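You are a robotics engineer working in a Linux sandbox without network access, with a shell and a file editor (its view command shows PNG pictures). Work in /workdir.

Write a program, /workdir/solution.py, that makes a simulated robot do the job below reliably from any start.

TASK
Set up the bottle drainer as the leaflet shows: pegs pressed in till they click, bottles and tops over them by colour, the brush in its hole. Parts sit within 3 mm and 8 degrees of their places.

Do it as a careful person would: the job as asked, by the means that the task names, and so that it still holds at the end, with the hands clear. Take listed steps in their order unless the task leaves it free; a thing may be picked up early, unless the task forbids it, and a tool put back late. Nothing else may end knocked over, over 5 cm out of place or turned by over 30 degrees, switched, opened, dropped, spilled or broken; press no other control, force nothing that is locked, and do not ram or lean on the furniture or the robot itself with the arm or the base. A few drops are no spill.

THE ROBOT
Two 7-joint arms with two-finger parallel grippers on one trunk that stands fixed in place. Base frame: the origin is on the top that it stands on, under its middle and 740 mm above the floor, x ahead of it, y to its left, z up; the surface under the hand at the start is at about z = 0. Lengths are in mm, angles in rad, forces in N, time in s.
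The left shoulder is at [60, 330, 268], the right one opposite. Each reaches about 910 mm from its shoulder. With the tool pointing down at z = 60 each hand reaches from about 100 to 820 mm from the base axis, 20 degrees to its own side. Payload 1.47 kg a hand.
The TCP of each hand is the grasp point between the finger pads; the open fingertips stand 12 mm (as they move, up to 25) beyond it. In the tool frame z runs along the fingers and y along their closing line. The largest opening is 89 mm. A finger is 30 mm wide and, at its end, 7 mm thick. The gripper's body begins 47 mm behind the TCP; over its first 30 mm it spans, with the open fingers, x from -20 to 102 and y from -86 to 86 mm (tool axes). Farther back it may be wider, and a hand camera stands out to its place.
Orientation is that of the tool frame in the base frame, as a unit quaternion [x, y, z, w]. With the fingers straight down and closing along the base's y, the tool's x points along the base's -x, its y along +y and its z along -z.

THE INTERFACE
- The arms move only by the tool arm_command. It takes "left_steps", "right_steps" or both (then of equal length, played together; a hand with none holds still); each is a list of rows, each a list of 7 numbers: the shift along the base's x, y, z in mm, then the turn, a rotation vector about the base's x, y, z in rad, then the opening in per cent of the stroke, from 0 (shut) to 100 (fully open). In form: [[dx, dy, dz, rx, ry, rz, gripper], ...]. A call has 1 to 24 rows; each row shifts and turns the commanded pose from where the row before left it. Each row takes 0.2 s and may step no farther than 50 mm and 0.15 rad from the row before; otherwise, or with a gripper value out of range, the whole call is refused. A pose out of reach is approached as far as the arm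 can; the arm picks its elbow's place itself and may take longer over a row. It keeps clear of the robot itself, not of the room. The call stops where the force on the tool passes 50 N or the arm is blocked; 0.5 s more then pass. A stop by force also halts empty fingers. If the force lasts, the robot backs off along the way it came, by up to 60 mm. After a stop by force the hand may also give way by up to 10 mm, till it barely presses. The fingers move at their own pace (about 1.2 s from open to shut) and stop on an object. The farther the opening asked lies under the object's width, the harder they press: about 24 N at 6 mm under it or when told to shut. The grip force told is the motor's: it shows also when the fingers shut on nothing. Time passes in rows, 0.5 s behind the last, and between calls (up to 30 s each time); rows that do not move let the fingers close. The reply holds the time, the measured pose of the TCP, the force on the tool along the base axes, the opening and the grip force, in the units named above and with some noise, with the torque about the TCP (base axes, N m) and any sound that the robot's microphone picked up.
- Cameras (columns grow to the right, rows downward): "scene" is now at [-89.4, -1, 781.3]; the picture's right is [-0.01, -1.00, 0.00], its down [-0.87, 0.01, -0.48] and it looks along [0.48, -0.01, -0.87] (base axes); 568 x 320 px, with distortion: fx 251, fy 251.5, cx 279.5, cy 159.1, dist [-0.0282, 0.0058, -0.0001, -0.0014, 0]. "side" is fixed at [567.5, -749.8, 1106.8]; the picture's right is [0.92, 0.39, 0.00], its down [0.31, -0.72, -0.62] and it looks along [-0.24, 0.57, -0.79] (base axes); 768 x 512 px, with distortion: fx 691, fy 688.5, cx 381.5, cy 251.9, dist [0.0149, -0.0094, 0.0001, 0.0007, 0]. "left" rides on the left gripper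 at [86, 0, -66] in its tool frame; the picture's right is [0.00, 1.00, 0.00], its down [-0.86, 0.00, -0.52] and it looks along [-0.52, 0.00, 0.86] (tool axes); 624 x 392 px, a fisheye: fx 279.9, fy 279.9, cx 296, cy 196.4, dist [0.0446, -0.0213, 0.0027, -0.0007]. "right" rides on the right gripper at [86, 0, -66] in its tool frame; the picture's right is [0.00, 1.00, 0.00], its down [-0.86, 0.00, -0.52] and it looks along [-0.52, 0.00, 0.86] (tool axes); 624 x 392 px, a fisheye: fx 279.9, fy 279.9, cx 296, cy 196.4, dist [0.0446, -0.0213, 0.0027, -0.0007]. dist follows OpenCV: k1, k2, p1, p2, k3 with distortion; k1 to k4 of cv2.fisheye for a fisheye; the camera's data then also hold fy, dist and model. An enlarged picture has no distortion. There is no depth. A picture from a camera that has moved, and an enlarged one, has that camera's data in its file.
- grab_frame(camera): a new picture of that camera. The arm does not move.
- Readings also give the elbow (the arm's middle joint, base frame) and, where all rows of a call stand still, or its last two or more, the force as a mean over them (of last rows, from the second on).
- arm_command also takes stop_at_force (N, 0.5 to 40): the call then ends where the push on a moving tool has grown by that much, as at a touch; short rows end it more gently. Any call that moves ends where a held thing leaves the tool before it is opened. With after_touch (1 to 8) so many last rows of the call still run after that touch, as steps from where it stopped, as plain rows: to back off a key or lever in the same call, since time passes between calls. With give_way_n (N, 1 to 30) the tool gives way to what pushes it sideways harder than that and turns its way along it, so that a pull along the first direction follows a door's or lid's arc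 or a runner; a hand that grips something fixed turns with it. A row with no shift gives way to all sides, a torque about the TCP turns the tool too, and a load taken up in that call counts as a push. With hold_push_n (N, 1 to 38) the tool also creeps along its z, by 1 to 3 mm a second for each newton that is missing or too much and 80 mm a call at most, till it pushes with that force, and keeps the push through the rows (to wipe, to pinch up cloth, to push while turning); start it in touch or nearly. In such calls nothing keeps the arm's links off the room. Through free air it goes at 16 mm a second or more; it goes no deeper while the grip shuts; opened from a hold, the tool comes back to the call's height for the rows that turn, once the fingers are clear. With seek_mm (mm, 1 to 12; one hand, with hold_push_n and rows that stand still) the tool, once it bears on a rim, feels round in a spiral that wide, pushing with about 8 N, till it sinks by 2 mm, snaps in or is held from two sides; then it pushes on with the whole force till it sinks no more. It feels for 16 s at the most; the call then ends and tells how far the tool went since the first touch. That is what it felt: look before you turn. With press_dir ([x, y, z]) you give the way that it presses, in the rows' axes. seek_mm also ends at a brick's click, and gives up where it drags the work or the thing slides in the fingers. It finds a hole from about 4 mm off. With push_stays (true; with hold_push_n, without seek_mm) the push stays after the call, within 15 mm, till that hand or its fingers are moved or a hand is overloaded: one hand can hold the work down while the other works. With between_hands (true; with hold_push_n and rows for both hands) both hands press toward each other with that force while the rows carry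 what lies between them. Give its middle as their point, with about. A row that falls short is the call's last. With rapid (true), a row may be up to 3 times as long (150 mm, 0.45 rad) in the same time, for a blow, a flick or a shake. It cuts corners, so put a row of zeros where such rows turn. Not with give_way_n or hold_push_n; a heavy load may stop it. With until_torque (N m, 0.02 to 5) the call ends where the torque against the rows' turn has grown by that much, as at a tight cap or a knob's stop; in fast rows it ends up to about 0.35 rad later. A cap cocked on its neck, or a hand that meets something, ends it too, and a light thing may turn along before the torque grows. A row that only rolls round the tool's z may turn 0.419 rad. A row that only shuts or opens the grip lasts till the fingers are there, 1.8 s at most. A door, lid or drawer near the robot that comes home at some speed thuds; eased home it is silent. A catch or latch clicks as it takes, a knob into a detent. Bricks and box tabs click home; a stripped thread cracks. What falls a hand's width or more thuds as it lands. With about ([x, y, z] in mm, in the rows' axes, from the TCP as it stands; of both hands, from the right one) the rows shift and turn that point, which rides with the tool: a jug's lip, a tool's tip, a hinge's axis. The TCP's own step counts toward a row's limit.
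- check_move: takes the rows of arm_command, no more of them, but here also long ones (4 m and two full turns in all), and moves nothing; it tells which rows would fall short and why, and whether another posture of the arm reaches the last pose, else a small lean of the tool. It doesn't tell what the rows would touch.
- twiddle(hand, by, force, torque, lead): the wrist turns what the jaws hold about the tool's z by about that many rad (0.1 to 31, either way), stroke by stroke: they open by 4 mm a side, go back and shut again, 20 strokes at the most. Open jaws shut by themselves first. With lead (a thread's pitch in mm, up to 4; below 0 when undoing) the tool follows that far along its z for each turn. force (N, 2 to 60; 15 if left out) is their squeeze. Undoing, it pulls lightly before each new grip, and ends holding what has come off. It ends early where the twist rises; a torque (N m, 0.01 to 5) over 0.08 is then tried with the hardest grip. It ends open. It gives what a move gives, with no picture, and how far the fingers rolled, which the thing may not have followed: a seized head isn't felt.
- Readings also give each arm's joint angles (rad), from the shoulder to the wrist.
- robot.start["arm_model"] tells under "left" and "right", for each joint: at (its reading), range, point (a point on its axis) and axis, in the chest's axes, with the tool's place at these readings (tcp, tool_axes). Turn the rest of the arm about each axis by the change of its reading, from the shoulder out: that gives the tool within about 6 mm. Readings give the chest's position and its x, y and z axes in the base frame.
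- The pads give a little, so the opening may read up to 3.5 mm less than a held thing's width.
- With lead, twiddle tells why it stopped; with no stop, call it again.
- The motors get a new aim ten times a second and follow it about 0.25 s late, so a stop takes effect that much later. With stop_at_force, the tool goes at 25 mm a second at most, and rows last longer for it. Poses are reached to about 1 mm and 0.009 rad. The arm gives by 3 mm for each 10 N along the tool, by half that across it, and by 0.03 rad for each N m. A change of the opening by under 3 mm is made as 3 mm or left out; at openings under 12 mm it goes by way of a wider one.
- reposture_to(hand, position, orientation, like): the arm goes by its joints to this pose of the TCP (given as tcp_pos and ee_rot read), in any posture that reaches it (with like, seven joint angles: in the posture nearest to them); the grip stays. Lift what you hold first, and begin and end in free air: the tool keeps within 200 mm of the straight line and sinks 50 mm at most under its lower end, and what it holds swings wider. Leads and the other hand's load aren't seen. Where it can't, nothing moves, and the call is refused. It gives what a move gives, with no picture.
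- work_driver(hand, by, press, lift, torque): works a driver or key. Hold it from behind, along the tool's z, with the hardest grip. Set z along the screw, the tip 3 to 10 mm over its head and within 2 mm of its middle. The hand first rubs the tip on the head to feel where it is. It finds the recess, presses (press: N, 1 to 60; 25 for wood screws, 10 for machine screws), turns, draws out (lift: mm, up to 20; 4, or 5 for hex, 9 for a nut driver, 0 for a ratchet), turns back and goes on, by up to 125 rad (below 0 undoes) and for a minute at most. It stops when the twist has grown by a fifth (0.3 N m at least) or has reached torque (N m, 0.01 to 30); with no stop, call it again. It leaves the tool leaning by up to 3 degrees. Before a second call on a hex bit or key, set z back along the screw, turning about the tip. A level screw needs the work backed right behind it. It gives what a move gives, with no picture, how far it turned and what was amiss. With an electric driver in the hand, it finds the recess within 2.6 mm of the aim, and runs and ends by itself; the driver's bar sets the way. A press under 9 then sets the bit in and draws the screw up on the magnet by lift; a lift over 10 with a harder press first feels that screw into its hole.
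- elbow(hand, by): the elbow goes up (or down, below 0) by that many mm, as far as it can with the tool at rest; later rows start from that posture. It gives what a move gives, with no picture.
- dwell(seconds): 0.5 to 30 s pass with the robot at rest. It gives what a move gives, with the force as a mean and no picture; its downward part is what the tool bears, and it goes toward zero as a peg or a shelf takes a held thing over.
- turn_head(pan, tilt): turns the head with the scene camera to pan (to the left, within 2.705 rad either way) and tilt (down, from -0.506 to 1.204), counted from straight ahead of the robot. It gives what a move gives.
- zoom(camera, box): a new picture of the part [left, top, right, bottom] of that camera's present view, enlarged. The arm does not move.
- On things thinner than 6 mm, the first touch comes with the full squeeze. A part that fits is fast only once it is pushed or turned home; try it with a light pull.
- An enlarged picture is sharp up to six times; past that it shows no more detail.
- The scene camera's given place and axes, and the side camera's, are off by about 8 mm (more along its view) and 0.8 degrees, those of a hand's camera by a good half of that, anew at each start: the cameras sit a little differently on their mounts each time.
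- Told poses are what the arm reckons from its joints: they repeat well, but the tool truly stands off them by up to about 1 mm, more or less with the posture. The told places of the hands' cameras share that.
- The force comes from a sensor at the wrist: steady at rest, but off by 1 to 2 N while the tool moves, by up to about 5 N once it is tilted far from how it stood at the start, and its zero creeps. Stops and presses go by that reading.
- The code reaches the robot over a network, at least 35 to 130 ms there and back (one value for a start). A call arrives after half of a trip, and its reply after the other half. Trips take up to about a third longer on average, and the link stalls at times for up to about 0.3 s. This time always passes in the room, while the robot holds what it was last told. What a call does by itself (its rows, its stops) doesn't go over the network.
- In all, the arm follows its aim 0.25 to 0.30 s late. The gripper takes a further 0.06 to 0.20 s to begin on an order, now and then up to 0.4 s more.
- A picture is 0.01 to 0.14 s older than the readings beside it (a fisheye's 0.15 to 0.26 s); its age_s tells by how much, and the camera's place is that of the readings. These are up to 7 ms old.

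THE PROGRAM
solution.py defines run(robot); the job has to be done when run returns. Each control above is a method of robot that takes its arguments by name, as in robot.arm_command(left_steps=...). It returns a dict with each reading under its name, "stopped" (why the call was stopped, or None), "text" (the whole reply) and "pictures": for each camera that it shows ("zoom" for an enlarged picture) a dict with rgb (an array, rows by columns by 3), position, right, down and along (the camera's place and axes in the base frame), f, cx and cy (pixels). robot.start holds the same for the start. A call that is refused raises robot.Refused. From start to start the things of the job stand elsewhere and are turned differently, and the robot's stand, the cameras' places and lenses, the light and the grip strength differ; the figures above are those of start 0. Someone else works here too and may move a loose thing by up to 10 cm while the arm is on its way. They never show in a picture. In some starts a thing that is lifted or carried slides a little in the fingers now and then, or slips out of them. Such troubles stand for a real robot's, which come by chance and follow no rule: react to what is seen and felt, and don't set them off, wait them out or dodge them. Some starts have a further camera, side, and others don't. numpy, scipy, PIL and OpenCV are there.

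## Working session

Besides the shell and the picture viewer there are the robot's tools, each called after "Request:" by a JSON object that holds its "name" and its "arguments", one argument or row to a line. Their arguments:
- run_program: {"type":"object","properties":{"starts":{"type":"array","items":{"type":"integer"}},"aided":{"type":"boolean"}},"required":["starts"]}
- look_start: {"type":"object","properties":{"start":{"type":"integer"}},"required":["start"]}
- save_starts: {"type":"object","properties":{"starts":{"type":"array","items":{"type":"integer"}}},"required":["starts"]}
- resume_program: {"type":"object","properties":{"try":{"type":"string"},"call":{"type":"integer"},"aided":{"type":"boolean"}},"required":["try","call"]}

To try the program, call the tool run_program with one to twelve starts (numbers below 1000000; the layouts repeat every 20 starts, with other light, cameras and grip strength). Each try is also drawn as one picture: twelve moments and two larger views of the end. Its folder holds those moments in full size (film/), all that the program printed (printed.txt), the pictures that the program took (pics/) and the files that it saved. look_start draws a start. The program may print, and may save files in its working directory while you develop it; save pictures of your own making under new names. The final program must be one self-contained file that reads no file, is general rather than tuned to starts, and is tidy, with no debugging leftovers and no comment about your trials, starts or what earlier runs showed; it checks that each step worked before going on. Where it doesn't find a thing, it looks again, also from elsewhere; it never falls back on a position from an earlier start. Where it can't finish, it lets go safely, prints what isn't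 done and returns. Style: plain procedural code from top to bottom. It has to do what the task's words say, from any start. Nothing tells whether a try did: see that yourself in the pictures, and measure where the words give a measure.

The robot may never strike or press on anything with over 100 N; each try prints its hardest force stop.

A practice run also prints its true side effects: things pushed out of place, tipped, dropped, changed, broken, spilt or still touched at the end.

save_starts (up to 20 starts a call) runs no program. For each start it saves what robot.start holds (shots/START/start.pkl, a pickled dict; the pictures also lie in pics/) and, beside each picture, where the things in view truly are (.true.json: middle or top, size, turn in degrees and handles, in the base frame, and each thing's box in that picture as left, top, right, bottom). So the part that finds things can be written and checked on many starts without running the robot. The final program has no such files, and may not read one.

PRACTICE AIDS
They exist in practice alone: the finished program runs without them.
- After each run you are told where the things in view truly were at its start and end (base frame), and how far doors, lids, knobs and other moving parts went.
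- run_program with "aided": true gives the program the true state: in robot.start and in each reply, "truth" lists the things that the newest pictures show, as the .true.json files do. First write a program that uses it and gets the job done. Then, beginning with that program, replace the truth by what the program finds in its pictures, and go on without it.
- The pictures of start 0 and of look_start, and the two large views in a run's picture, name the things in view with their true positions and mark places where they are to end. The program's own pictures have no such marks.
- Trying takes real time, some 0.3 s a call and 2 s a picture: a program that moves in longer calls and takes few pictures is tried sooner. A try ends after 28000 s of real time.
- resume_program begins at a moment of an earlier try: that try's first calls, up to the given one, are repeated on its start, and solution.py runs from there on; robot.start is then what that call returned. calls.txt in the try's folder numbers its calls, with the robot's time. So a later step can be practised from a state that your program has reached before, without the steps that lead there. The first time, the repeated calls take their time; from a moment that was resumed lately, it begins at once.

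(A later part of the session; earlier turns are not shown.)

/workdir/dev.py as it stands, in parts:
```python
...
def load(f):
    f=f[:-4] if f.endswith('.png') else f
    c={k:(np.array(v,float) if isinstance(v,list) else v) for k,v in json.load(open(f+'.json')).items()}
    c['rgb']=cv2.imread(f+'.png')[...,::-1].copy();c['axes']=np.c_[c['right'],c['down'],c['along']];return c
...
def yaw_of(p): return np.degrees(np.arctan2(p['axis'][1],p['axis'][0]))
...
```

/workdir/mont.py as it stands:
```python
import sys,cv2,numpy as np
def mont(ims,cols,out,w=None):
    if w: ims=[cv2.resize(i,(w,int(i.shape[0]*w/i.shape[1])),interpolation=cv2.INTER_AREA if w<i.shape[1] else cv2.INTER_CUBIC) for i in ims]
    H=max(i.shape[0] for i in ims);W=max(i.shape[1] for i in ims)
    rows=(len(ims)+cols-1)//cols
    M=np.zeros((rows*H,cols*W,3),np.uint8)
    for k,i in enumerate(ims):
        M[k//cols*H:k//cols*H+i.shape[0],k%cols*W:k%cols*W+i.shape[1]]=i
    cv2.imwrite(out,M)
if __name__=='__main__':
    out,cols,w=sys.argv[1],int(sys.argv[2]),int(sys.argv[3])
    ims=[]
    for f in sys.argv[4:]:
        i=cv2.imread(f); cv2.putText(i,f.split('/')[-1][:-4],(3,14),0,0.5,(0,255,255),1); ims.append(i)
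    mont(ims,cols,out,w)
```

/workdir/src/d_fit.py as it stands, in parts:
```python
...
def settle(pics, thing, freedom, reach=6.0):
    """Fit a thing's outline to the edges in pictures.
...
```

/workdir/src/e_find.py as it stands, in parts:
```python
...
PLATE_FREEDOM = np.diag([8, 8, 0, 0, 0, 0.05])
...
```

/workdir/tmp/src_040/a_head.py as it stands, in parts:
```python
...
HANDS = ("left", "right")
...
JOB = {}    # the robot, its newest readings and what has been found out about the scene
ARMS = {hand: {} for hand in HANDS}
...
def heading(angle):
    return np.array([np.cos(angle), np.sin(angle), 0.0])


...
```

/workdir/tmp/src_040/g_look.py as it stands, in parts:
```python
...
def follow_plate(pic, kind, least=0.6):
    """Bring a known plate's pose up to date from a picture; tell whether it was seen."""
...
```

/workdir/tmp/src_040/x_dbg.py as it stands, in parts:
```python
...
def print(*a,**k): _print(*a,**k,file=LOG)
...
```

Request:
{"name": "run_program", "arguments": {
  "starts": [140,141,142,143,144,145,146,147,148,149,150,151]
}}

```text
start 140: the program ran to its end; ended at 1462 s after 1008 calls; force stops 0; side effects: none; picture: runs/040_start140/film.png
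truly, at the start (base frame, mm): drainer base middle [294.0, -50.0, 14.0], turned -176.0 degrees; pink baby bottle middle [347.0, -344.0, 57.0], turned -78.0 degrees; pink bottle top middle [414.0, -239.0, 30.0], turned -78.0 degrees; green baby bottle middle [433.0, -325.0, 57.0], turned -78.0 degrees; green bottle top middle [214.0, -265.0, 30.0], turned -129.0 degrees; blue baby bottle middle [241.0, -365.0, 57.0], turned 169.0 degrees; blue bottle top middle [328.0, -258.0, 30.0], turned -78.0 degrees; teat brush middle [446.0, 292.0, 79.0], turned -87.0 degrees; long peg middle [358.0, 343.0, 54.0], turned -87.0 degrees; long peg middle [361.0, 288.0, 54.0], turned -87.0 degrees; long peg middle [363.0, 233.0, 54.0], turned -87.0 degrees; short peg middle [253.0, 364.0, 11.0], turned -19.0 degrees; short peg middle [225.0, 310.0, 11.0], turned 104.0 degrees; short peg middle [273.0, 229.0, 24.0], turned -87.0 degrees; drainer leaflet middle [615.0, -37.0, 133.0], turned -91.0 degrees; cream tray middle [338.0, -301.0, 6.0], turned -78.0 degrees
truly, at the end (base frame, mm): drainer base middle [292.0, -48.0, 14.0], turned -176.0 degrees; pink baby bottle middle [403.0, -76.0, 80.0], turned -84.0 degrees; pink bottle top middle [400.0, 0.0, 53.0], turned 1.0 degrees; green baby bottle middle [325.0, -81.0, 80.0], turned -97.0 degrees; green bottle top middle [320.0, -5.0, 53.0], turned -90.0 degrees; blue baby bottle middle [244.0, -87.0, 80.0], turned 165.0 degrees; blue bottle top middle [240.0, -11.0, 53.0], turned -32.0 degrees; teat brush middle [175.0, -56.0, 82.0], turned -42.0 degrees; long peg middle [325.0, -82.0, 63.0], turned -28.0 degrees; long peg middle [245.0, -87.0, 63.0], turned -86.0 degrees; long peg middle [405.0, -76.0, 63.0], turned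 -88.0 degrees; short peg middle [320.0, -6.0, 33.0], turned 30.0 degrees; short peg middle [240.0, -11.0, 33.0], turned 60.0 degrees; short peg middle [400.0, 0.0, 34.0], turned -101.0 degrees; yellow tea towel middle [288.0, -587.0, 28.0], its own corners [[285.0, -630.0, 1.0], [256.0, -708.0, 1.0], [338.0, -592.0, 1.0], [334.0, -452.0, 1.0]], 19% lying open; orange t-shirt middle [158.0, 714.0, 32.0], its own corners (two of the hem, then the upper outer ends) [[71.0, 706.0, 2.0], [144.0, 719.0, 1.0], [204.0, 616.0, 1.0], [100.0, 790.0, 1.0]], the middle of its top edge [246.0, 691.0, 2.0], 21% lying open
pink top: the fingers did not shut on the top
The drainer is set up.

start 141: the program ran to its end; ended at 1325 s after 877 calls; force stops 0; side effects: none; picture: runs/040_start141/film.png
truly, at the start (base frame, mm): drainer base middle [385.0, 42.0, 14.0], turned -88.0 degrees; pink baby bottle middle [337.0, -326.0, 57.0], turned -86.0 degrees; pink bottle top middle [418.0, -232.0, 30.0], turned -86.0 degrees; green baby bottle middle [425.0, -320.0, 57.0], turned -86.0 degrees; green bottle top middle [230.0, -233.0, 30.0], turned 75.0 degrees; blue baby bottle middle [225.0, -321.0, 57.0], turned 107.0 degrees; blue bottle top middle [330.0, -238.0, 30.0], turned -86.0 degrees; teat brush middle [435.0, 330.0, 79.0], turned -90.0 degrees; long peg middle [350.0, 385.0, 54.0], turned -90.0 degrees; long peg middle [350.0, 330.0, 54.0], turned -90.0 degrees; long peg middle [350.0, 275.0, 54.0], turned -90.0 degrees; short peg middle [260.0, 385.0, 24.0], turned -90.0 degrees; short peg middle [257.0, 357.0, 11.0], turned -45.0 degrees; short peg middle [260.0, 275.0, 24.0], turned -90.0 degrees; drainer leaflet middle [609.0, 22.0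, 133.0], turned -88.0 degrees; grey tray middle [340.0, 330.0, 13.0], turned -90.0 degrees
truly, at the end (base frame, mm): drainer base middle [380.0, 46.0, 14.0], turned -87.0 degrees; pink baby bottle middle [410.0, 157.0, 80.0], turned -86.0 degrees; pink bottle top middle [336.0, 154.0, 53.0], turned -27.0 degrees; green baby bottle middle [415.0, 76.0, 80.0], turned -87.0 degrees; green bottle top middle [339.0, 74.0, 53.0], turned -165.0 degrees; blue baby bottle middle [418.0, -4.0, 80.0], turned -146.0 degrees; blue bottle top middle [342.0, -7.0, 53.0], turned 49.0 degrees; teat brush middle [385.0, -73.0, 82.0], turned -165.0 degrees; long peg middle [415.0, 77.0, 63.0], turned -90.0 degrees; long peg middle [419.0, -2.0, 63.0], turned -90.0 degrees; long peg middle [411.0, 157.0, 64.0], turned -89.0 degrees; short peg middle [339.0, 74.0, 34.0], turned 135.0 degrees; short peg middle [343.0, -6.0, 33.0], turned -166.0 degrees; short peg middle [335.0, 154.0, 34.0], turned -15.0 degrees; glass brush middle [350.0, -735.0, 99.0], turned -90.0 degrees; yellow tea towel middle [288.0, -537.0, 28.0], its own corners [[285.0, -580.0, 1.0], [256.0, -658.0, 1.0], [338.0, -542.0, 1.0], [334.0, -402.0, 1.0]], 19% lying open
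The drainer is set up.

start 142: the program ran to its end; ended at 1207 s after 831 calls; force stops 0; side effects: none; picture: runs/040_start142/film.png
truly, at the start (base frame, mm): drainer base middle [278.0, 49.0, 14.0], turned -132.0 degrees; pink baby bottle middle [293.0, -311.0, 57.0], turned -90.0 degrees; pink bottle top middle [381.0, -224.0, 30.0], turned -90.0 degrees; green baby bottle middle [381.0, -312.0, 57.0], turned -90.0 degrees; green bottle top middle [119.0, -233.0, 26.0], turned 71.0 degrees; blue baby bottle middle [182.0, -343.0, 57.0], turned -4.0 degrees; blue bottle top middle [293.0, -223.0, 30.0], turned -90.0 degrees; teat brush middle [385.0, 330.0, 79.0], turned -90.0 degrees; long peg middle [300.0, 385.0, 54.0], turned -90.0 degrees; long peg middle [300.0, 330.0, 54.0], turned -90.0 degrees; long peg middle [300.0, 275.0, 54.0], turned -90.0 degrees; short peg middle [255.0, 370.0, 11.0], turned 132.0 degrees; short peg middle [210.0, 330.0, 24.0], turned -90.0 degrees; short peg middle [210.0, 275.0, 24.0], turned -90.0 degrees; drainer leaflet middle [559.0, 4.0, 133.0], turned -89.0 degrees; cream tray middle [293.0, -267.0, 6.0], turned -90.0 degrees
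truly, at the end (base frame, mm): drainer base middle [272.0, 52.0, 14.0], turned -131.0 degrees; pink baby bottle middle [370.0, 112.0, 80.0], turned -90.0 degrees; pink bottle top middle [313.0, 161.0, 53.0], turned 15.0 degrees; green baby bottle middle [318.0, 51.0, 80.0], turned -136.0 degrees; green bottle top middle [260.0, 101.0, 53.0], turned -169.0 degrees; blue baby bottle middle [265.0, -9.0, 80.0], turned 56.0 degrees; blue bottle top middle [208.0, 42.0, 53.0], turned -15.0 degrees; teat brush middle [192.0, -38.0, 82.0], turned -105.0 degrees; long peg middle [319.0, 51.0, 64.0], turned -89.0 degrees; long peg middle [266.0, -9.0, 63.0], turned -89.0 degrees; long peg middle [371.0, 112.0, 63.0], turned -89.0 degrees; short peg middle [209.0, 41.0, 33.0], turned -119.0 degrees; short peg middle [261.0, 101.0, 33.0], turned -91.0 degrees; short peg middle [314.0, 162.0, 34.0], turned -90.0 degrees; glass brush middle [300.0, -735.0, 99.0], turned -90.0 degrees; yellow tea towel middle [238.0, -537.0, 28.0], its own corners [[235.0, -580.0, 1.0], [206.0, -658.0, 1.0], [288.0, -542.0, 1.0], [284.0, -402.0, 1.0]], 19% lying open
The drainer is set up.

start 143: the program ran to its end; ended at 1389 s after 969 calls; force stops 0; side effects: none; picture: runs/040_start143/film.png
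truly, at the start (base frame, mm): drainer base middle [288.0, 90.0, 14.0], turned -94.0 degrees; pink baby bottle middle [357.0, -258.0, 57.0], turned -84.0 degrees; pink bottle top middle [436.0, -161.0, 30.0], turned -84.0 degrees; green baby bottle middle [445.0, -249.0, 57.0], turned -84.0 degrees; green bottle top middle [261.0, -179.0, 30.0], turned -84.0 degrees; blue baby bottle middle [101.0, -231.0, 53.0], turned 35.0 degrees; blue bottle top middle [348.0, -170.0, 30.0], turned -84.0 degrees; teat brush middle [435.0, 380.0, 79.0], turned -90.0 degrees; long peg middle [350.0, 435.0, 54.0], turned -90.0 degrees; long peg middle [350.0, 380.0, 54.0], turned -90.0 degrees; long peg middle [350.0, 325.0, 54.0], turned -90.0 degrees; short peg middle [307.0, 431.0, 11.0], turned -110.0 degrees; short peg middle [223.0, 363.0, 11.0], turned -42.0 degrees; short peg middle [260.0, 325.0, 24.0], turned -90.0 degrees; drainer leaflet middle [615.0, 85.0, 133.0], turned -90.0 degrees; grey tray middle [340.0, 380.0, 13.0], turned -90.0 degrees
truly, at the end (base frame, mm): drainer base middle [283.0, 94.0, 14.0], turned -94.0 degrees; pink baby bottle middle [326.0, 201.0, 80.0], turned -84.0 degrees; pink bottle top middle [251.0, 207.0, 53.0], turned -45.0 degrees; green baby bottle middle [322.0, 119.0, 80.0], turned -82.0 degrees; green bottle top middle [245.0, 125.0, 53.0], turned 21.0 degrees; blue baby bottle middle [315.0, 40.0, 80.0], turned -100.0 degrees; blue bottle top middle [240.0, 46.0, 53.0], turned 21.0 degrees; teat brush middle [274.0, -25.0, 82.0], turned -91.0 degrees; long peg middle [321.0, 121.0, 63.0], turned -89.0 degrees; long peg middle [315.0, 41.0, 63.0], turned -81.0 degrees; long peg middle [326.0, 201.0, 63.0], turned -90.0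 degrees; short peg middle [245.0, 126.0, 33.0], turned -136.0 degrees; short peg middle [239.0, 47.0, 33.0], turned -179.0 degrees; short peg middle [250.0, 206.0, 33.0], turned -90.0 degrees; glass brush middle [350.0, -685.0, 99.0], turned -90.0 degrees; steel beaker middle [265.0, -685.0, 57.0], turned -90.0 degrees
The drainer is set up.

start 144: the program ran to its end; ended at 1550 s after 1039 calls; force stops 0; side effects: none; picture: runs/040_start144/film.png
truly, at the start (base frame, mm): drainer base middle [279.0, 21.0, 14.0], turned -112.0 degrees; pink baby bottle middle [290.0, -304.0, 57.0], turned -90.0 degrees; pink bottle top middle [378.0, -216.0, 30.0], turned -90.0 degrees; green baby bottle middle [378.0, -304.0, 57.0], turned -90.0 degrees; green bottle top middle [184.0, -206.0, 30.0], turned 178.0 degrees; blue baby bottle middle [175.0, -296.0, 57.0], turned 111.0 degrees; blue bottle top middle [290.0, -216.0, 30.0], turned -90.0 degrees; teat brush middle [387.0, 337.0, 79.0], turned -87.0 degrees; long peg middle [300.0, 389.0, 54.0], turned -87.0 degrees; long peg middle [302.0, 334.0, 54.0], turned -87.0 degrees; long peg middle [305.0, 279.0, 54.0], turned -87.0 degrees; short peg middle [249.0, 354.0, 11.0], turned 102.0 degrees; short peg middle [212.0, 330.0, 24.0], turned -87.0 degrees; short peg middle [215.0, 275.0, 24.0], turned -87.0 degrees; drainer leaflet middle [560.0, 72.0, 133.0], turned -92.0 degrees; grey tray middle [292.0, 333.0, 13.0], turned -87.0 degrees
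truly, at the end (base frame, mm): drainer base middle [273.0, 25.0, 14.0], turned -111.0 degrees; pink baby bottle middle [346.0, 114.0, 80.0], turned -90.0 degrees; pink bottle top middle [274.0, 144.0, 53.0], turned 90.0 degrees; green baby bottle middle [316.0, 40.0, 80.0], turned -29.0 degrees; green bottle top middle [246.0, 68.0, 53.0], turned -99.0 degrees; blue baby bottle middle [288.0, -34.0, 80.0], turned 119.0 degrees; blue bottle top middle [218.0, -7.0, 53.0], turned 15.0 degrees; teat brush middle [230.0, -86.0, 82.0], turned -87.0 degrees; long peg middle [317.0, 41.0, 63.0], turned 154.0 degrees; long peg middle [289.0, -34.0, 63.0], turned -103.0 degrees; long peg middle [345.0, 115.0, 63.0], turned -87.0 degrees; short peg middle [217.0, -7.0, 33.0], turned 59.0 degrees; short peg middle [246.0, 68.0, 34.0], turned -87.0 degrees; short peg middle [274.0, 142.0, 34.0], turned -119.0 degrees; glass brush middle [300.0, -735.0, 99.0], turned -90.0 degrees; yellow tea towel middle [238.0, -537.0, 28.0], its own corners [[235.0, -580.0, 1.0], [206.0, -658.0, 1.0], [288.0, -542.0, 1.0], [284.0, -403.0, 1.0]], 19% lying open
pink top: the fingers did not shut on the top
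The drainer is set up.

start 145: the program ran to its end; ended at 1174 s after 807 calls; force stops 0; side effects: none; picture: runs/040_start145/film.png
truly, at the start (base frame, mm): drainer base middle [278.0, 177.0, 14.0], turned -13.0 degrees; pink baby bottle middle [291.0, -194.0, 57.0], turned -94.0 degrees; pink bottle top middle [385.0, -112.0, 30.0], turned -94.0 degrees; green baby bottle middle [379.0, -200.0, 57.0], turned -94.0 degrees; green bottle top middle [219.0, -87.0, 30.0], turned 139.0 degrees; blue baby bottle middle [32.0, -196.0, 53.0], turned -178.0 degrees; blue bottle top middle [297.0, -106.0, 30.0], turned -94.0 degrees; teat brush middle [383.0, 426.0, 79.0], turned -87.0 degrees; long peg middle [295.0, 476.0, 54.0], turned -87.0 degrees; long peg middle [298.0, 421.0, 54.0], turned -87.0 degrees; long peg middle [301.0, 366.0, 54.0], turned -87.0 degrees; short peg middle [170.0, 482.0, 11.0], turned 169.0 degrees; short peg middle [208.0, 416.0, 24.0], turned -87.0 degrees; short peg middle [211.0, 361.0, 24.0], turned -87.0 degrees; drainer leaflet middle [562.0, 147.0, 133.0], turned -89.0 degrees; grey tray middle [288.0, 420.0, 13.0], turned -87.0 degrees
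truly, at the end (base frame, mm): drainer base middle [271.0, 181.0, 14.0], turned -13.0 degrees; pink baby bottle middle [172.0, 241.0, 80.0], turned -169.0 degrees; pink bottle top middle [154.0, 167.0, 53.0], turned -5.0 degrees; green baby bottle middle [250.0, 223.0, 80.0], turned 11.0 degrees; green bottle top middle [232.0, 148.0, 53.0], turned 124.0 degrees; blue baby bottle middle [328.0, 205.0, 80.0], turned -103.0 degrees; blue bottle top middle [310.0, 130.0, 53.0], turned -95.0 degrees; teat brush middle [387.0, 154.0, 82.0], turned -132.0 degrees; long peg middle [172.0, 241.0, 64.0], turned 170.0 degrees; long peg middle [328.0, 205.0, 63.0], turned -87.0 degrees; long peg middle [250.0, 223.0, 63.0], turned -87.0 degrees; short peg middle [310.0, 131.0, 33.0], turned -106.0 degrees; short peg middle [154.0, 167.0, 33.0], turned -163.0 degrees; short peg middle [232.0, 149.0, 34.0], turned -147.0 degrees; glass brush middle [300.0, -635.0, 99.0], turned -90.0 degrees; steel beaker middle [215.0, -635.0, 57.0], turned -90.0 degrees
The drainer is set up.

start 146: the program ran to its end; ended at 1183 s after 859 calls; force stops 0; side effects: none; picture: runs/040_start146/film.png
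truly, at the start (base frame, mm): drainer base middle [280.0, -67.0, 14.0], turned 6.0 degrees; pink baby bottle middle [356.0, -347.0, 57.0], turned -89.0 degrees; pink bottle top middle [443.0, -258.0, 30.0], turned -89.0 degrees; green baby bottle middle [444.0, -346.0, 57.0], turned -89.0 degrees; green bottle top middle [267.0, -260.0, 30.0], turned -89.0 degrees; blue baby bottle middle [177.0, -359.0, 53.0], turned 113.0 degrees; blue bottle top middle [355.0, -259.0, 30.0], turned -89.0 degrees; teat brush middle [444.0, 285.0, 79.0], turned -88.0 degrees; long peg middle [356.0, 336.0, 54.0], turned -88.0 degrees; long peg middle [359.0, 281.0, 54.0], turned -88.0 degrees; long peg middle [361.0, 226.0, 54.0], turned -88.0 degrees; short peg middle [328.0, 319.0, 11.0], turned -72.0 degrees; short peg middle [289.0, 267.0, 11.0], turned 45.0 degrees; short peg middle [271.0, 223.0, 24.0], turned -88.0 degrees; cream tray middle [356.0, -303.0, 6.0], turned -89.0 degrees; grey tray middle [349.0, 281.0, 13.0], turned -88.0 degrees
truly, at the end (base frame, mm): drainer base middle [277.0, -63.0, 14.0], turned 5.0 degrees; pink baby bottle middle [164.0, -37.0, 80.0], turned -89.0 degrees; pink bottle top middle [173.0, -114.0, 53.0], turned 1.0 degrees; green baby bottle middle [243.0, -29.0, 80.0], turned -90.0 degrees; green bottle top middle [252.0, -105.0, 53.0], turned -164.0 degrees; blue baby bottle middle [326.0, -22.0, 80.0], turned 113.0 degrees; blue bottle top middle [331.0, -97.0, 53.0], turned -149.0 degrees; teat brush middle [396.0, -51.0, 82.0], turned -28.0 degrees; long peg middle [244.0, -30.0, 63.0], turned -28.0 degrees; long peg middle [324.0, -22.0, 64.0], turned -87.0 degrees; long peg middle [165.0, -37.0, 63.0], turned -88.0 degrees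; short peg middle [251.0, -105.0, 33.0], turned 0.0 degrees; short peg middle [331.0, -98.0, 33.0], turned -45.0 degrees; short peg middle [172.0, -113.0, 34.0], turned -88.0 degrees; yellow tea towel middle [288.0, -587.0, 28.0], its own corners [[285.0, -630.0, 1.0], [256.0, -708.0, 1.0], [338.0, -592.0, 1.0], [334.0, -452.0, 1.0]], 19% lying open; orange t-shirt middle [158.0, 714.0, 32.0], its own corners (two of the hem, then the upper outer ends) [[71.0, 706.0, 2.0], [144.0, 719.0, 1.0], [204.0, 616.0, 1.0], [100.0, 790.0, 1.0]], the middle of its top edge [246.0, 691.0, 2.0], 21% lying open
short peg in hole 6: the right hand does not get over that place
The drainer is set up.

start 147: the program ran to its end; ended at 1592 s after 1053 calls; force stops 0; side effects: none; picture: runs/040_start147/film.png
truly, at the start (base frame, mm): drainer base middle [331.0, 120.0, 14.0], turned -17.0 degrees; pink baby bottle middle [351.0, -245.0, 57.0], turned -91.0 degrees; pink bottle top middle [441.0, -159.0, 30.0], turned -91.0 degrees; green baby bottle middle [439.0, -247.0, 57.0], turned -91.0 degrees; green bottle top middle [245.0, -176.0, 30.0], turned -119.0 degrees; blue baby bottle middle [157.0, -194.0, 53.0], turned -172.0 degrees; blue bottle top middle [353.0, -157.0, 30.0], turned -91.0 degrees; teat brush middle [438.0, 376.0, 79.0], turned -92.0 degrees; long peg middle [354.0, 433.0, 54.0], turned -92.0 degrees; long peg middle [353.0, 378.0, 54.0], turned -92.0 degrees; long peg middle [351.0, 323.0, 54.0], turned -92.0 degrees; short peg middle [225.0, 405.0, 11.0], turned 28.0 degrees; short peg middle [225.0, 349.0, 11.0], turned 52.0 degrees; short peg middle [261.0, 326.0, 24.0], turned -92.0 degrees; grey tray middle [343.0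, 379.0, 13.0], turned -92.0 degrees; drainer leaflet middle [615.0, 85.0, 133.0], turned -90.0 degrees
truly, at the end (base frame, mm): drainer base middle [326.0, 121.0, 14.0], turned -17.0 degrees; pink baby bottle middle [232.0, 187.0, 80.0], turned -91.0 degrees; pink bottle top middle [210.0, 114.0, 53.0], turned -91.0 degrees; green baby bottle middle [306.0, 164.0, 80.0], turned 179.0 degrees; green bottle top middle [287.0, 91.0, 53.0], turned 136.0 degrees; blue baby bottle middle [384.0, 141.0, 80.0], turned -55.0 degrees; blue bottle top middle [363.0, 68.0, 53.0], turned 150.0 degrees; teat brush middle [440.0, 86.0, 82.0], turned -93.0 degrees; long peg middle [308.0, 164.0, 63.0], turned -167.0 degrees; long peg middle [386.0, 142.0, 63.0], turned -92.0 degrees; long peg middle [231.0, 187.0, 63.0], turned -91.0 degrees; short peg middle [286.0, 92.0, 33.0], turned -133.0 degrees; short peg middle [363.0, 69.0, 34.0], turned -136.0 degrees; short peg middle [210.0, 114.0, 33.0], turned -124.0 degrees; glass brush middle [350.0, -685.0, 99.0], turned -90.0 degrees; steel beaker middle [265.0, -685.0, 57.0], turned -90.0 degrees
short peg in hole 4: the fingers met something on their way to the short peg
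short peg in hole 6: the right hand does not get over that place
short peg in hole 6: the right hand does not get over that place
short peg in hole 6: the short peg cannot be carried there
While clearing up: the short peg cannot be carried there
While clearing up: the short peg cannot be carried there
While clearing up: the short peg cannot be carried there
The drainer is set up.

start 148: the program ran to its end; ended at 1324 s after 968 calls; force stops 0; side effects: none; picture: runs/040_start148/film.png
truly, at the start (base frame, mm): drainer base middle [330.0, 81.0, 14.0], turned 82.0 degrees; pink baby bottle middle [358.0, -277.0, 57.0], turned -88.0 degrees; pink bottle top middle [443.0, -186.0, 30.0], turned -88.0 degrees; green baby bottle middle [446.0, -273.0, 57.0], turned -88.0 degrees; green bottle top middle [153.0, -179.0, 26.0], turned -134.0 degrees; blue baby bottle middle [254.0, -274.0, 57.0], turned 18.0 degrees; blue bottle top middle [355.0, -189.0, 30.0], turned -88.0 degrees; teat brush middle [436.0, 385.0, 79.0], turned -86.0 degrees; long peg middle [347.0, 434.0, 54.0], turned -86.0 degrees; long peg middle [351.0, 379.0, 54.0], turned -86.0 degrees; long peg middle [355.0, 324.0, 54.0], turned -86.0 degrees; short peg middle [257.0, 449.0, 11.0], turned 177.0 degrees; short peg middle [219.0, 356.0, 11.0], turned -103.0 degrees; short peg middle [265.0, 318.0, 24.0], turned -86.0 degrees; drainer leaflet middle [615.0, 85.0, 133.0], turned -90.0 degrees; cream tray middle [357.0, -233.0, 6.0], turned -88.0 degrees
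truly, at the end (base frame, mm): drainer base middle [327.0, 84.0, 14.0], turned 82.0 degrees; pink baby bottle middle [276.0, -20.0, 80.0], turned -88.0 degrees; pink bottle top middle [351.0, -31.0, 53.0], turned -91.0 degrees; green baby bottle middle [287.0, 59.0, 80.0], turned 17.0 degrees; green bottle top middle [363.0, 49.0, 53.0], turned 152.0 degrees; blue baby bottle middle [298.0, 138.0, 80.0], turned 122.0 degrees; blue bottle top middle [374.0, 129.0, 53.0], turned -148.0 degrees; teat brush middle [342.0, 204.0, 82.0], turned -72.0 degrees; long peg middle [287.0, 59.0, 63.0], turned 170.0 degrees; long peg middle [298.0, 138.0, 63.0], turned -87.0 degrees; long peg middle [276.0, -20.0, 64.0], turned -86.0 degrees; short peg middle [362.0, 49.0, 33.0], turned 45.0 degrees; short peg middle [373.0, 128.0, 33.0], turned 29.0 degrees; short peg middle [352.0, -31.0, 33.0], turned -179.0 degrees; glass brush middle [350.0, -685.0, 99.0], turned -90.0 degrees; steel beaker middle [265.0, -685.0, 57.0], turned -90.0 degrees
The drainer is set up.

start 149: the program ran to its end; ended at 1204 s after 688 calls; force stops 0; side effects: none; picture: runs/040_start149/film.png
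truly, at the start (base frame, mm): drainer base middle [262.0, 77.0, 14.0], turned 15.0 degrees; pink baby bottle middle [303.0, -286.0, 57.0], turned -87.0 degrees; pink bottle top middle [387.0, -194.0, 30.0], turned -87.0 degrees; green baby bottle middle [391.0, -282.0, 57.0], turned -87.0 degrees; green bottle top middle [116.0, -246.0, 26.0], turned 12.0 degrees; blue baby bottle middle [195.0, -315.0, 57.0], turned -111.0 degrees; blue bottle top middle [299.0, -198.0, 30.0], turned -87.0 degrees; teat brush middle [389.0, 352.0, 79.0], turned -82.0 degrees; long peg middle [297.0, 395.0, 54.0], turned -82.0 degrees; long peg middle [305.0, 340.0, 54.0], turned -82.0 degrees; long peg middle [312.0, 286.0, 54.0], turned -82.0 degrees; short peg middle [186.0, 412.0, 11.0], turned -171.0 degrees; short peg middle [237.0, 354.0, 11.0], turned -135.0 degrees; short peg middle [223.0, 274.0, 24.0], turned -82.0 degrees; drainer leaflet middle [560.0, 24.0, 133.0], turned -90.0 degrees; cream tray middle [301.0, -242.0, 6.0], turned -87.0 degrees
truly, at the end (base frame, mm): drainer base middle [259.0, 80.0, 14.0], turned 14.0 degrees; pink baby bottle middle [303.0, -286.0, 57.0], turned -87.0 degrees; pink bottle top middle [387.0, -194.0, 30.0], turned -87.0 degrees; green baby bottle middle [391.0, -282.0, 57.0], turned -87.0 degrees; green bottle top middle [116.0, -246.0, 26.0], turned 12.0 degrees; blue baby bottle middle [195.0, -315.0, 57.0], turned -111.0 degrees; blue bottle top middle [299.0, -198.0, 30.0], turned -87.0 degrees; teat brush middle [389.0, 352.0, 79.0], turned -82.0 degrees; long peg middle [221.0, 107.0, 63.0], turned 173.0 degrees; long peg middle [299.0, 127.0, 64.0], turned -80.0 degrees; long peg middle [144.0, 88.0, 64.0], turned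 -85.0 degrees; short peg middle [186.0, 414.0, 11.0], turned 98.0 degrees; short peg middle [240.0, 34.0, 34.0], turned -29.0 degrees; short peg middle [163.0, 14.0, 34.0], turned -87.0 degrees; glass brush middle [300.0, -735.0, 99.0], turned -90.0 degrees; yellow tea towel middle [238.0, -537.0, 28.0], its own corners [[235.0, -580.0, 1.0], [206.0, -658.0, 1.0], [288.0, -542.0, 1.0], [284.0, -402.0, 1.0]], 19% lying open
Not done: short peg in hole 5, short peg in hole 6, pink bottle, green bottle, blue bottle, pink top, green top, blue top, yellow brush

start 150: the program ran to its end; ended at 1419 s after 945 calls; force stops 0; side effects: none; picture: runs/040_start150/film.png
truly, at the start (base frame, mm): drainer base middle [300.0, 149.0, 14.0], turned -33.0 degrees; pink baby bottle middle [353.0, -195.0, 57.0], turned -90.0 degrees; pink bottle top middle [440.0, -106.0, 30.0], turned -90.0 degrees; green baby bottle middle [441.0, -194.0, 57.0], turned -90.0 degrees; green bottle top middle [136.0, -173.0, 26.0], turned 120.0 degrees; blue baby bottle middle [235.0, -214.0, 57.0], turned -95.0 degrees; blue bottle top middle [352.0, -107.0, 30.0], turned -90.0 degrees; teat brush middle [449.0, 448.0, 79.0], turned -87.0 degrees; long peg middle [362.0, 499.0, 54.0], turned -87.0 degrees; long peg middle [364.0, 444.0, 54.0], turned -87.0 degrees; long peg middle [367.0, 389.0, 54.0], turned -87.0 degrees; short peg middle [244.0, 520.0, 11.0], turned -22.0 degrees; short peg middle [256.0, 415.0, 11.0], turned -45.0 degrees; short peg middle [277.0, 384.0, 24.0], turned -87.0 degrees; drainer leaflet middle [615.0, 135.0, 133.0], turned -90.0 degrees; grey tray middle [354.0, 443.0, 13.0], turned -87.0 degrees
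truly, at the end (base frame, mm): drainer base middle [297.0, 153.0, 14.0], turned -33.0 degrees; pink baby bottle middle [225.0, 243.0, 80.0], turned -91.0 degrees; pink bottle top middle [184.0, 180.0, 53.0], turned 15.0 degrees; green baby bottle middle [293.0, 199.0, 80.0], turned -90.0 degrees; green bottle top middle [251.0, 135.0, 53.0], turned -90.0 degrees; blue baby bottle middle [359.0, 155.0, 80.0], turned -96.0 degrees; blue bottle top middle [317.0, 91.0, 53.0], turned -90.0 degrees; teat brush middle [397.0, 88.0, 82.0], turned -134.0 degrees; long peg middle [225.0, 243.0, 63.0], turned -178.0 degrees; long peg middle [358.0, 156.0, 64.0], turned -87.0 degrees; long peg middle [292.0, 200.0, 63.0], turned 167.0 degrees; short peg middle [317.0, 92.0, 34.0], turned -120.0 degrees; short peg middle [250.0, 136.0, 33.0], turned 166.0 degrees; short peg middle [183.0, 180.0, 33.0], turned -164.0 degrees; glass brush middle [350.0, -635.0, 99.0], turned -90.0 degrees; steel beaker middle [265.0, -635.0, 57.0], turned -90.0 degrees
short peg in hole 5: the fingers met something on their way to the short peg
The drainer is set up.

start 151: the program ran to its end; ended at 1180 s after 849 calls; force stops 0; side effects: none; picture: runs/040_start151/film.png
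truly, at the start (base frame, mm): drainer base middle [296.0, 108.0, 14.0], turned -18.0 degrees; pink baby bottle middle [321.0, -213.0, 57.0], turned -92.0 degrees; pink bottle top middle [412.0, -128.0, 30.0], turned -92.0 degrees; green baby bottle middle [409.0, -216.0, 57.0], turned -92.0 degrees; green bottle top middle [223.0, -105.0, 30.0], turned 7.0 degrees; blue baby bottle middle [225.0, -243.0, 57.0], turned 101.0 degrees; blue bottle top middle [325.0, -125.0, 30.0], turned -92.0 degrees; teat brush middle [438.0, 425.0, 79.0], turned -89.0 degrees; long peg middle [351.0, 478.0, 54.0], turned -89.0 degrees; long peg middle [353.0, 423.0, 54.0], turned -89.0 degrees; long peg middle [354.0, 368.0, 54.0], turned -89.0 degrees; short peg middle [245.0, 457.0, 11.0], turned -25.0 degrees; short peg middle [222.0, 410.0, 11.0], turned -34.0 degrees; short peg middle [264.0, 366.0, 24.0], turned -89.0 degrees; drainer leaflet middle [607.0, 125.0, 133.0], turned -89.0 degrees; grey tray middle [343.0, 423.0, 13.0], turned -89.0 degrees
truly, at the end (base frame, mm): drainer base middle [294.0, 111.0, 14.0], turned -19.0 degrees; pink baby bottle middle [201.0, 180.0, 80.0], turned -92.0 degrees; pink bottle top middle [176.0, 108.0, 53.0], turned -4.0 degrees; green baby bottle middle [276.0, 154.0, 80.0], turned 178.0 degrees; green bottle top middle [253.0, 81.0, 53.0], turned -38.0 degrees; blue baby bottle middle [353.0, 128.0, 80.0], turned 26.0 degrees; blue bottle top middle [329.0, 56.0, 53.0], turned 179.0 degrees; teat brush middle [410.0, 71.0, 82.0], turned -134.0 degrees; long peg middle [202.0, 180.0, 63.0], turned 166.0 degrees; long peg middle [353.0, 129.0, 63.0], turned -88.0 degrees; long peg middle [278.0, 155.0, 63.0], turned -89.0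 degrees; short peg middle [253.0, 83.0, 33.0], turned -59.0 degrees; short peg middle [329.0, 57.0, 33.0], turned -106.0 degrees; short peg middle [177.0, 109.0, 34.0], turned -133.0 degrees; glass brush middle [350.0, -635.0, 99.0], turned -90.0 degrees; steel beaker middle [265.0, -635.0, 57.0], turned -90.0 degrees
The drainer is set up.
```

```bash
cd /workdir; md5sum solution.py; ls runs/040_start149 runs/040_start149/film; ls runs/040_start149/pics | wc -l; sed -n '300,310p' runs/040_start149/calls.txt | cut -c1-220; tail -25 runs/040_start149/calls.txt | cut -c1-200
```

```text
f518e34f369e118041f08991f0cc778c  solution.py
runs/040_start149:
calls.txt
film
film.png
pics
printed.txt
solution.py

runs/040_start149/film:
00_0s.png
01_36s.png
02_80s.png
03_129s.png
04_196s.png
05_280s.png
06_402s.png
07_565s.png
08_779s.png
09_912s.png
10_1068s.png
11_1204s.png
270
300 621.8 s check_move
301 627.2 s arm_command
302 628.0 s arm_command
303 628.1 s zoom
304 628.3 s check_move
305 632.5 s arm_command
306 632.6 s zoom
307 634.5 s check_move
308 639.9 s arm_command
309 641.7 s arm_command
310 641.8 s zoom
664 1158.7 s zoom
665 1159.6 s check_move
666 1164.4 s arm_command
667 1164.5 s zoom
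668 1165.4 s check_move
669 1170.2 s arm_command
670 1170.4 s zoom
671 1171.3 s check_move
672 1175.5 s arm_command
673 1175.7 s zoom
674 1176.5 s check_move
675 1181.3 s arm_command
676 1181.4 s zoom
677 1182.3 s check_move
678 1187.1 s arm_command
679 1187.2 s zoom
680 1188.2 s check_move
681 1192.5 s arm_command
682 1192.6 s zoom
683 1193.4 s check_move
684 1198.2 s arm_command
685 1198.3 s zoom
686 1199.9 s arm_command
687 1200.8 s arm_command
688 1204.1 s reposture_to
```

View /workdir/runs/040_start149/film.png

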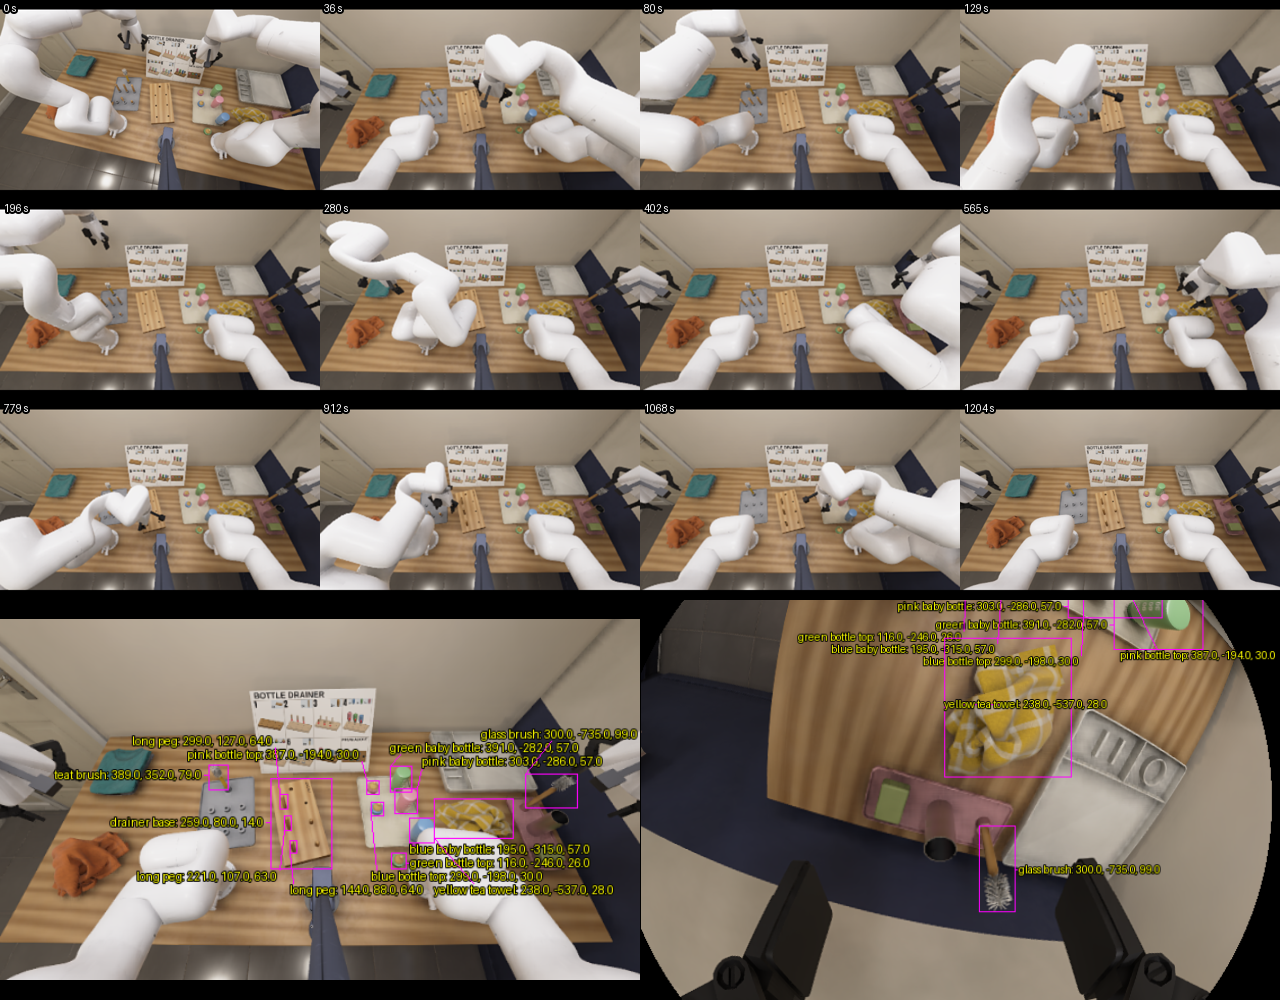

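```bash
cd /workdir && ls runs/040_start149/pics | grep png | sed -n '1,14p;100,140p' | tr '\n' ' '; awk '$2>985 && $2<1090 {printf "%s:%s:%s ", $1,$2,substr($4,1,5)}' runs/040_start149/calls.txt; P=runs/040_start149/pics; F=$(ls $P/*.png | tail -6); ./py mont.py tmp/m.png 3 420 $F
```

```text
000_left.png 000_right.png 000_scene.png 000_side.png 009_scene.png 010_zoom.png 015_zoom.png 019_zoom.png 023_zoom.png 027_zoom.png 033_zoom.png 037_zoom.png 041_zoom.png 045_zoom.png 515_zoom.png 550_zoom.png 553_zoom.png 568_zoom.png 569_zoom.png 609_zoom.png 612_zoom.png 623_zoom.png 624_zoom.png 659_zoom.png 662_zoom.png 665_zoom.png 669_zoom.png 672_zoom.png 675_zoom.png 678_zoom.png 681_zoom.png 684_zoom.png 687_zoom.png 690_zoom.png 693_zoom.png 696_zoom.png 700_zoom.png 703_zoom.png 706_zoom.png 709_zoom.png 712_zoom.png 715_zoom.png 718_zoom.png 721_zoom.png 724_zoom.png 727_zoom.png 730_zoom.png 734_zoom.png 737_zoom.png 740_zoom.png 560:986.9:arm_c 561:987.0:zoom 562:989.0:arm_c 563:989.9:arm_c 564:994.7:arm_c 565:997.1:arm_c 566:998.3:arm_c 567:999.5:arm_c 568:1001.0:arm_c 569:1001.3:check 570:1006.8:arm_c 571:1008.8:arm_c 572:1008.9:zoom 573:1009.0:zoom 574:1009.9:arm_c 575:1013.9:arm_c 576:1014.7:arm_c 577:1016.9:arm_c 578:1017.9:arm_c 579:1018.7:arm_c 580:1019.5:arm_c 581:1020.3:arm_c 582:1021.1:arm_c 583:1022.0:arm_c 584:1022.8:arm_c 585:1023.6:arm_c 586:1024.4:arm_c 587:1025.2:arm_c 588:1026.0:arm_c 589:1026.8:arm_c 590:1027.6:arm_c 591:1028.5:arm_c 592:1029.3:arm_c 593:1030.1:arm_c 594:1030.9:arm_c 595:1031.7:arm_c 596:1032.5:arm_c 597:1033.3:arm_c 598:1034.3:arm_c 599:1035.6:arm_c 600:1036.8:arm_c 601:1038.6:arm_c 602:1040.1:arm_c 603:1044.2:repos 604:1044.3:check 605:1049.7:arm_c 606:1052.3:arm_c 607:1052.4:zoom 608:1053.4:check 609:1057.6:arm_c 610:1057.7:zoom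 611:1058.7:check 612:1062.9:arm_c 613:1063.0:zoom 614:1063.9:check 615:1068.2:arm_c 616:1068.3:zoom 617:1069.3:check 618:1073.5:arm_c 619:1073.6:zoom 620:1074.5:check 621:1079.3:arm_c 622:1079.4:zoom 623:1080.4:check 624:1085.2:arm_c 625:1085.3:zoom 626:1086.2:check 
```

View /workdir/tmp/m.png

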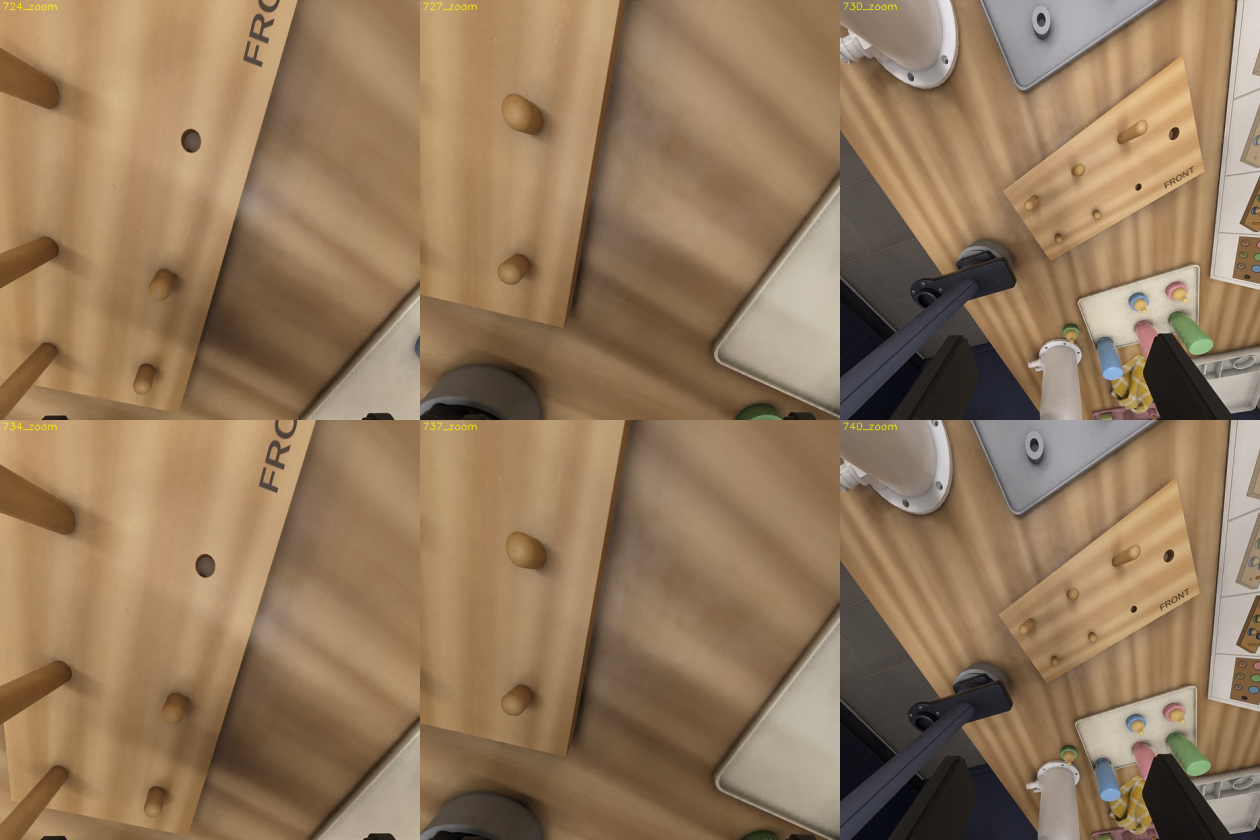

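```bash
cd /workdir && cat > tmp/t149.py <<'EOF'
from dev import *
P='runs/040_start149/pics/'
for h in HANDS: ARMS[h]['held']=None
JOB.clear();JOB.update(loose=[],filled=[0,1,2,3],wood={})
JOB['base']=dict(kind='base',foot=np.array([259.,80,0]),axis=heading(np.radians(14)))
for n in (720,721,724,727,730,734,737,740):
    try:p=load(P+'%d_zoom.png'%n)
    except Exception as e: continue
    p['camera']='right'
    s=settle([p],JOB['base'],PLATE_FREEDOM);k=JOB['base']
    r=follow_plate(p,'base',0.45)
    print(n,p['position'].round(),'local %.2f'%s['score'],s['foot'],'-> follow',r,JOB['base']['foot'],'%.0f'%yaw_of(JOB['base']),'%.2f'%JOB['base'].get('score',0))
EOF
./py tmp/t149.py; L=runs/039_start76/log.txt; n=$(grep -n "did not shut on the top" $L | head -1 | cut -d: -f1); sed -n "$((n-9)),$((n+1))p" $L | cut -c1-200; grep -c "did not shut on the top" runs/03[27]*/log.txt | grep -v ":0"
```

```text
721 [207. 118. 405.] local 0.62 [257.5   89.08   0.  ] -> follow True [258.2   89.21   0.  ] 14 0.66
724 [319.  40. 235.] local 0.41 [255.7   85.69   0.  ] -> follow True [255.58  81.86   0.  ] 14 0.51
727 [255. -20. 235.] local 0.68 [259.1   82.76   0.  ] -> follow True [259.1   82.76   0.  ] 14 0.68
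730 [197. 118. 406.] local 0.64 [257.6   89.05   0.  ] -> follow True [262.36  90.28   0.  ] 14 0.69
734 [318.  48. 236.] local 0.42 [256.13  85.78   0.  ] -> follow True [255.4   81.58   0.  ] 14 0.47
737 [261. -18. 235.] local 0.69 [258.95  82.52   0.  ] -> follow True [258.95  82.52   0.  ] 15 0.69
740 [205. 123. 406.] local 0.63 [257.55  88.91   0.  ] -> follow True [261.95  90.06   0.  ] 14 0.70
     check bl bottle m[342.9  95.3  79.6] a[ -0.   1. 100.] s0.92 off [ 0.2 -0.  -0.4] TRUE d[ 0.1 -0.3  0.4] tilt0 z[27.0, 133.0]
 1217 #763 misplaced ((8)) -> ()
 1217 #763 install (right,8) -> True
 1217 #763 fill (8) -> True
 1217 #763 PLAN pi top m[ 432.9 -190.1   29.6] a[ -0.  -0. 100.] s0.90 right cost 1.6 w54 pick ([ 432.4 -190.    36.8],yaw-15/t29) place ([178.9  28.1  59.8],yaw120/t29) 
 1228 #767 photo 89 right
 1233 #770 photo 90 right
 1233 #770 close_look (pi top m[ 432.9 -190.1   29.6] a[ -0.  -0. 100.] s0.90,right,[ 432.4 -190.    36.8],yaw-15/t29,[ 432.4 -190.   151.5],[ 0.2 -0.3  0.3  2.7 -0.6  0.4  1.2]) -> pi top m[ 432.9 -1
 1247 #779 descend (right,[ 432.4 -189.4   36.9],yaw-15/t29) -> True
 1251 #781 grip (right,pi top m[ 432.9 -189.5   29.7] a[ -1.   0. 100.] s0.96,[ 432.4 -189.4   36.9],yaw-15/t29, top m[-3.   0.   6.6] a[ 48.   0. -88.] s0.00) RAISED the fingers did not shut on the t
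 1251 #781 take (pi top m[ 432.9 -190.1   29.6] a[ -0.  -0. 100.] s0.90,{}) RAISED the fingers did not shut on the top
runs/032_start111/log.txt:3
```

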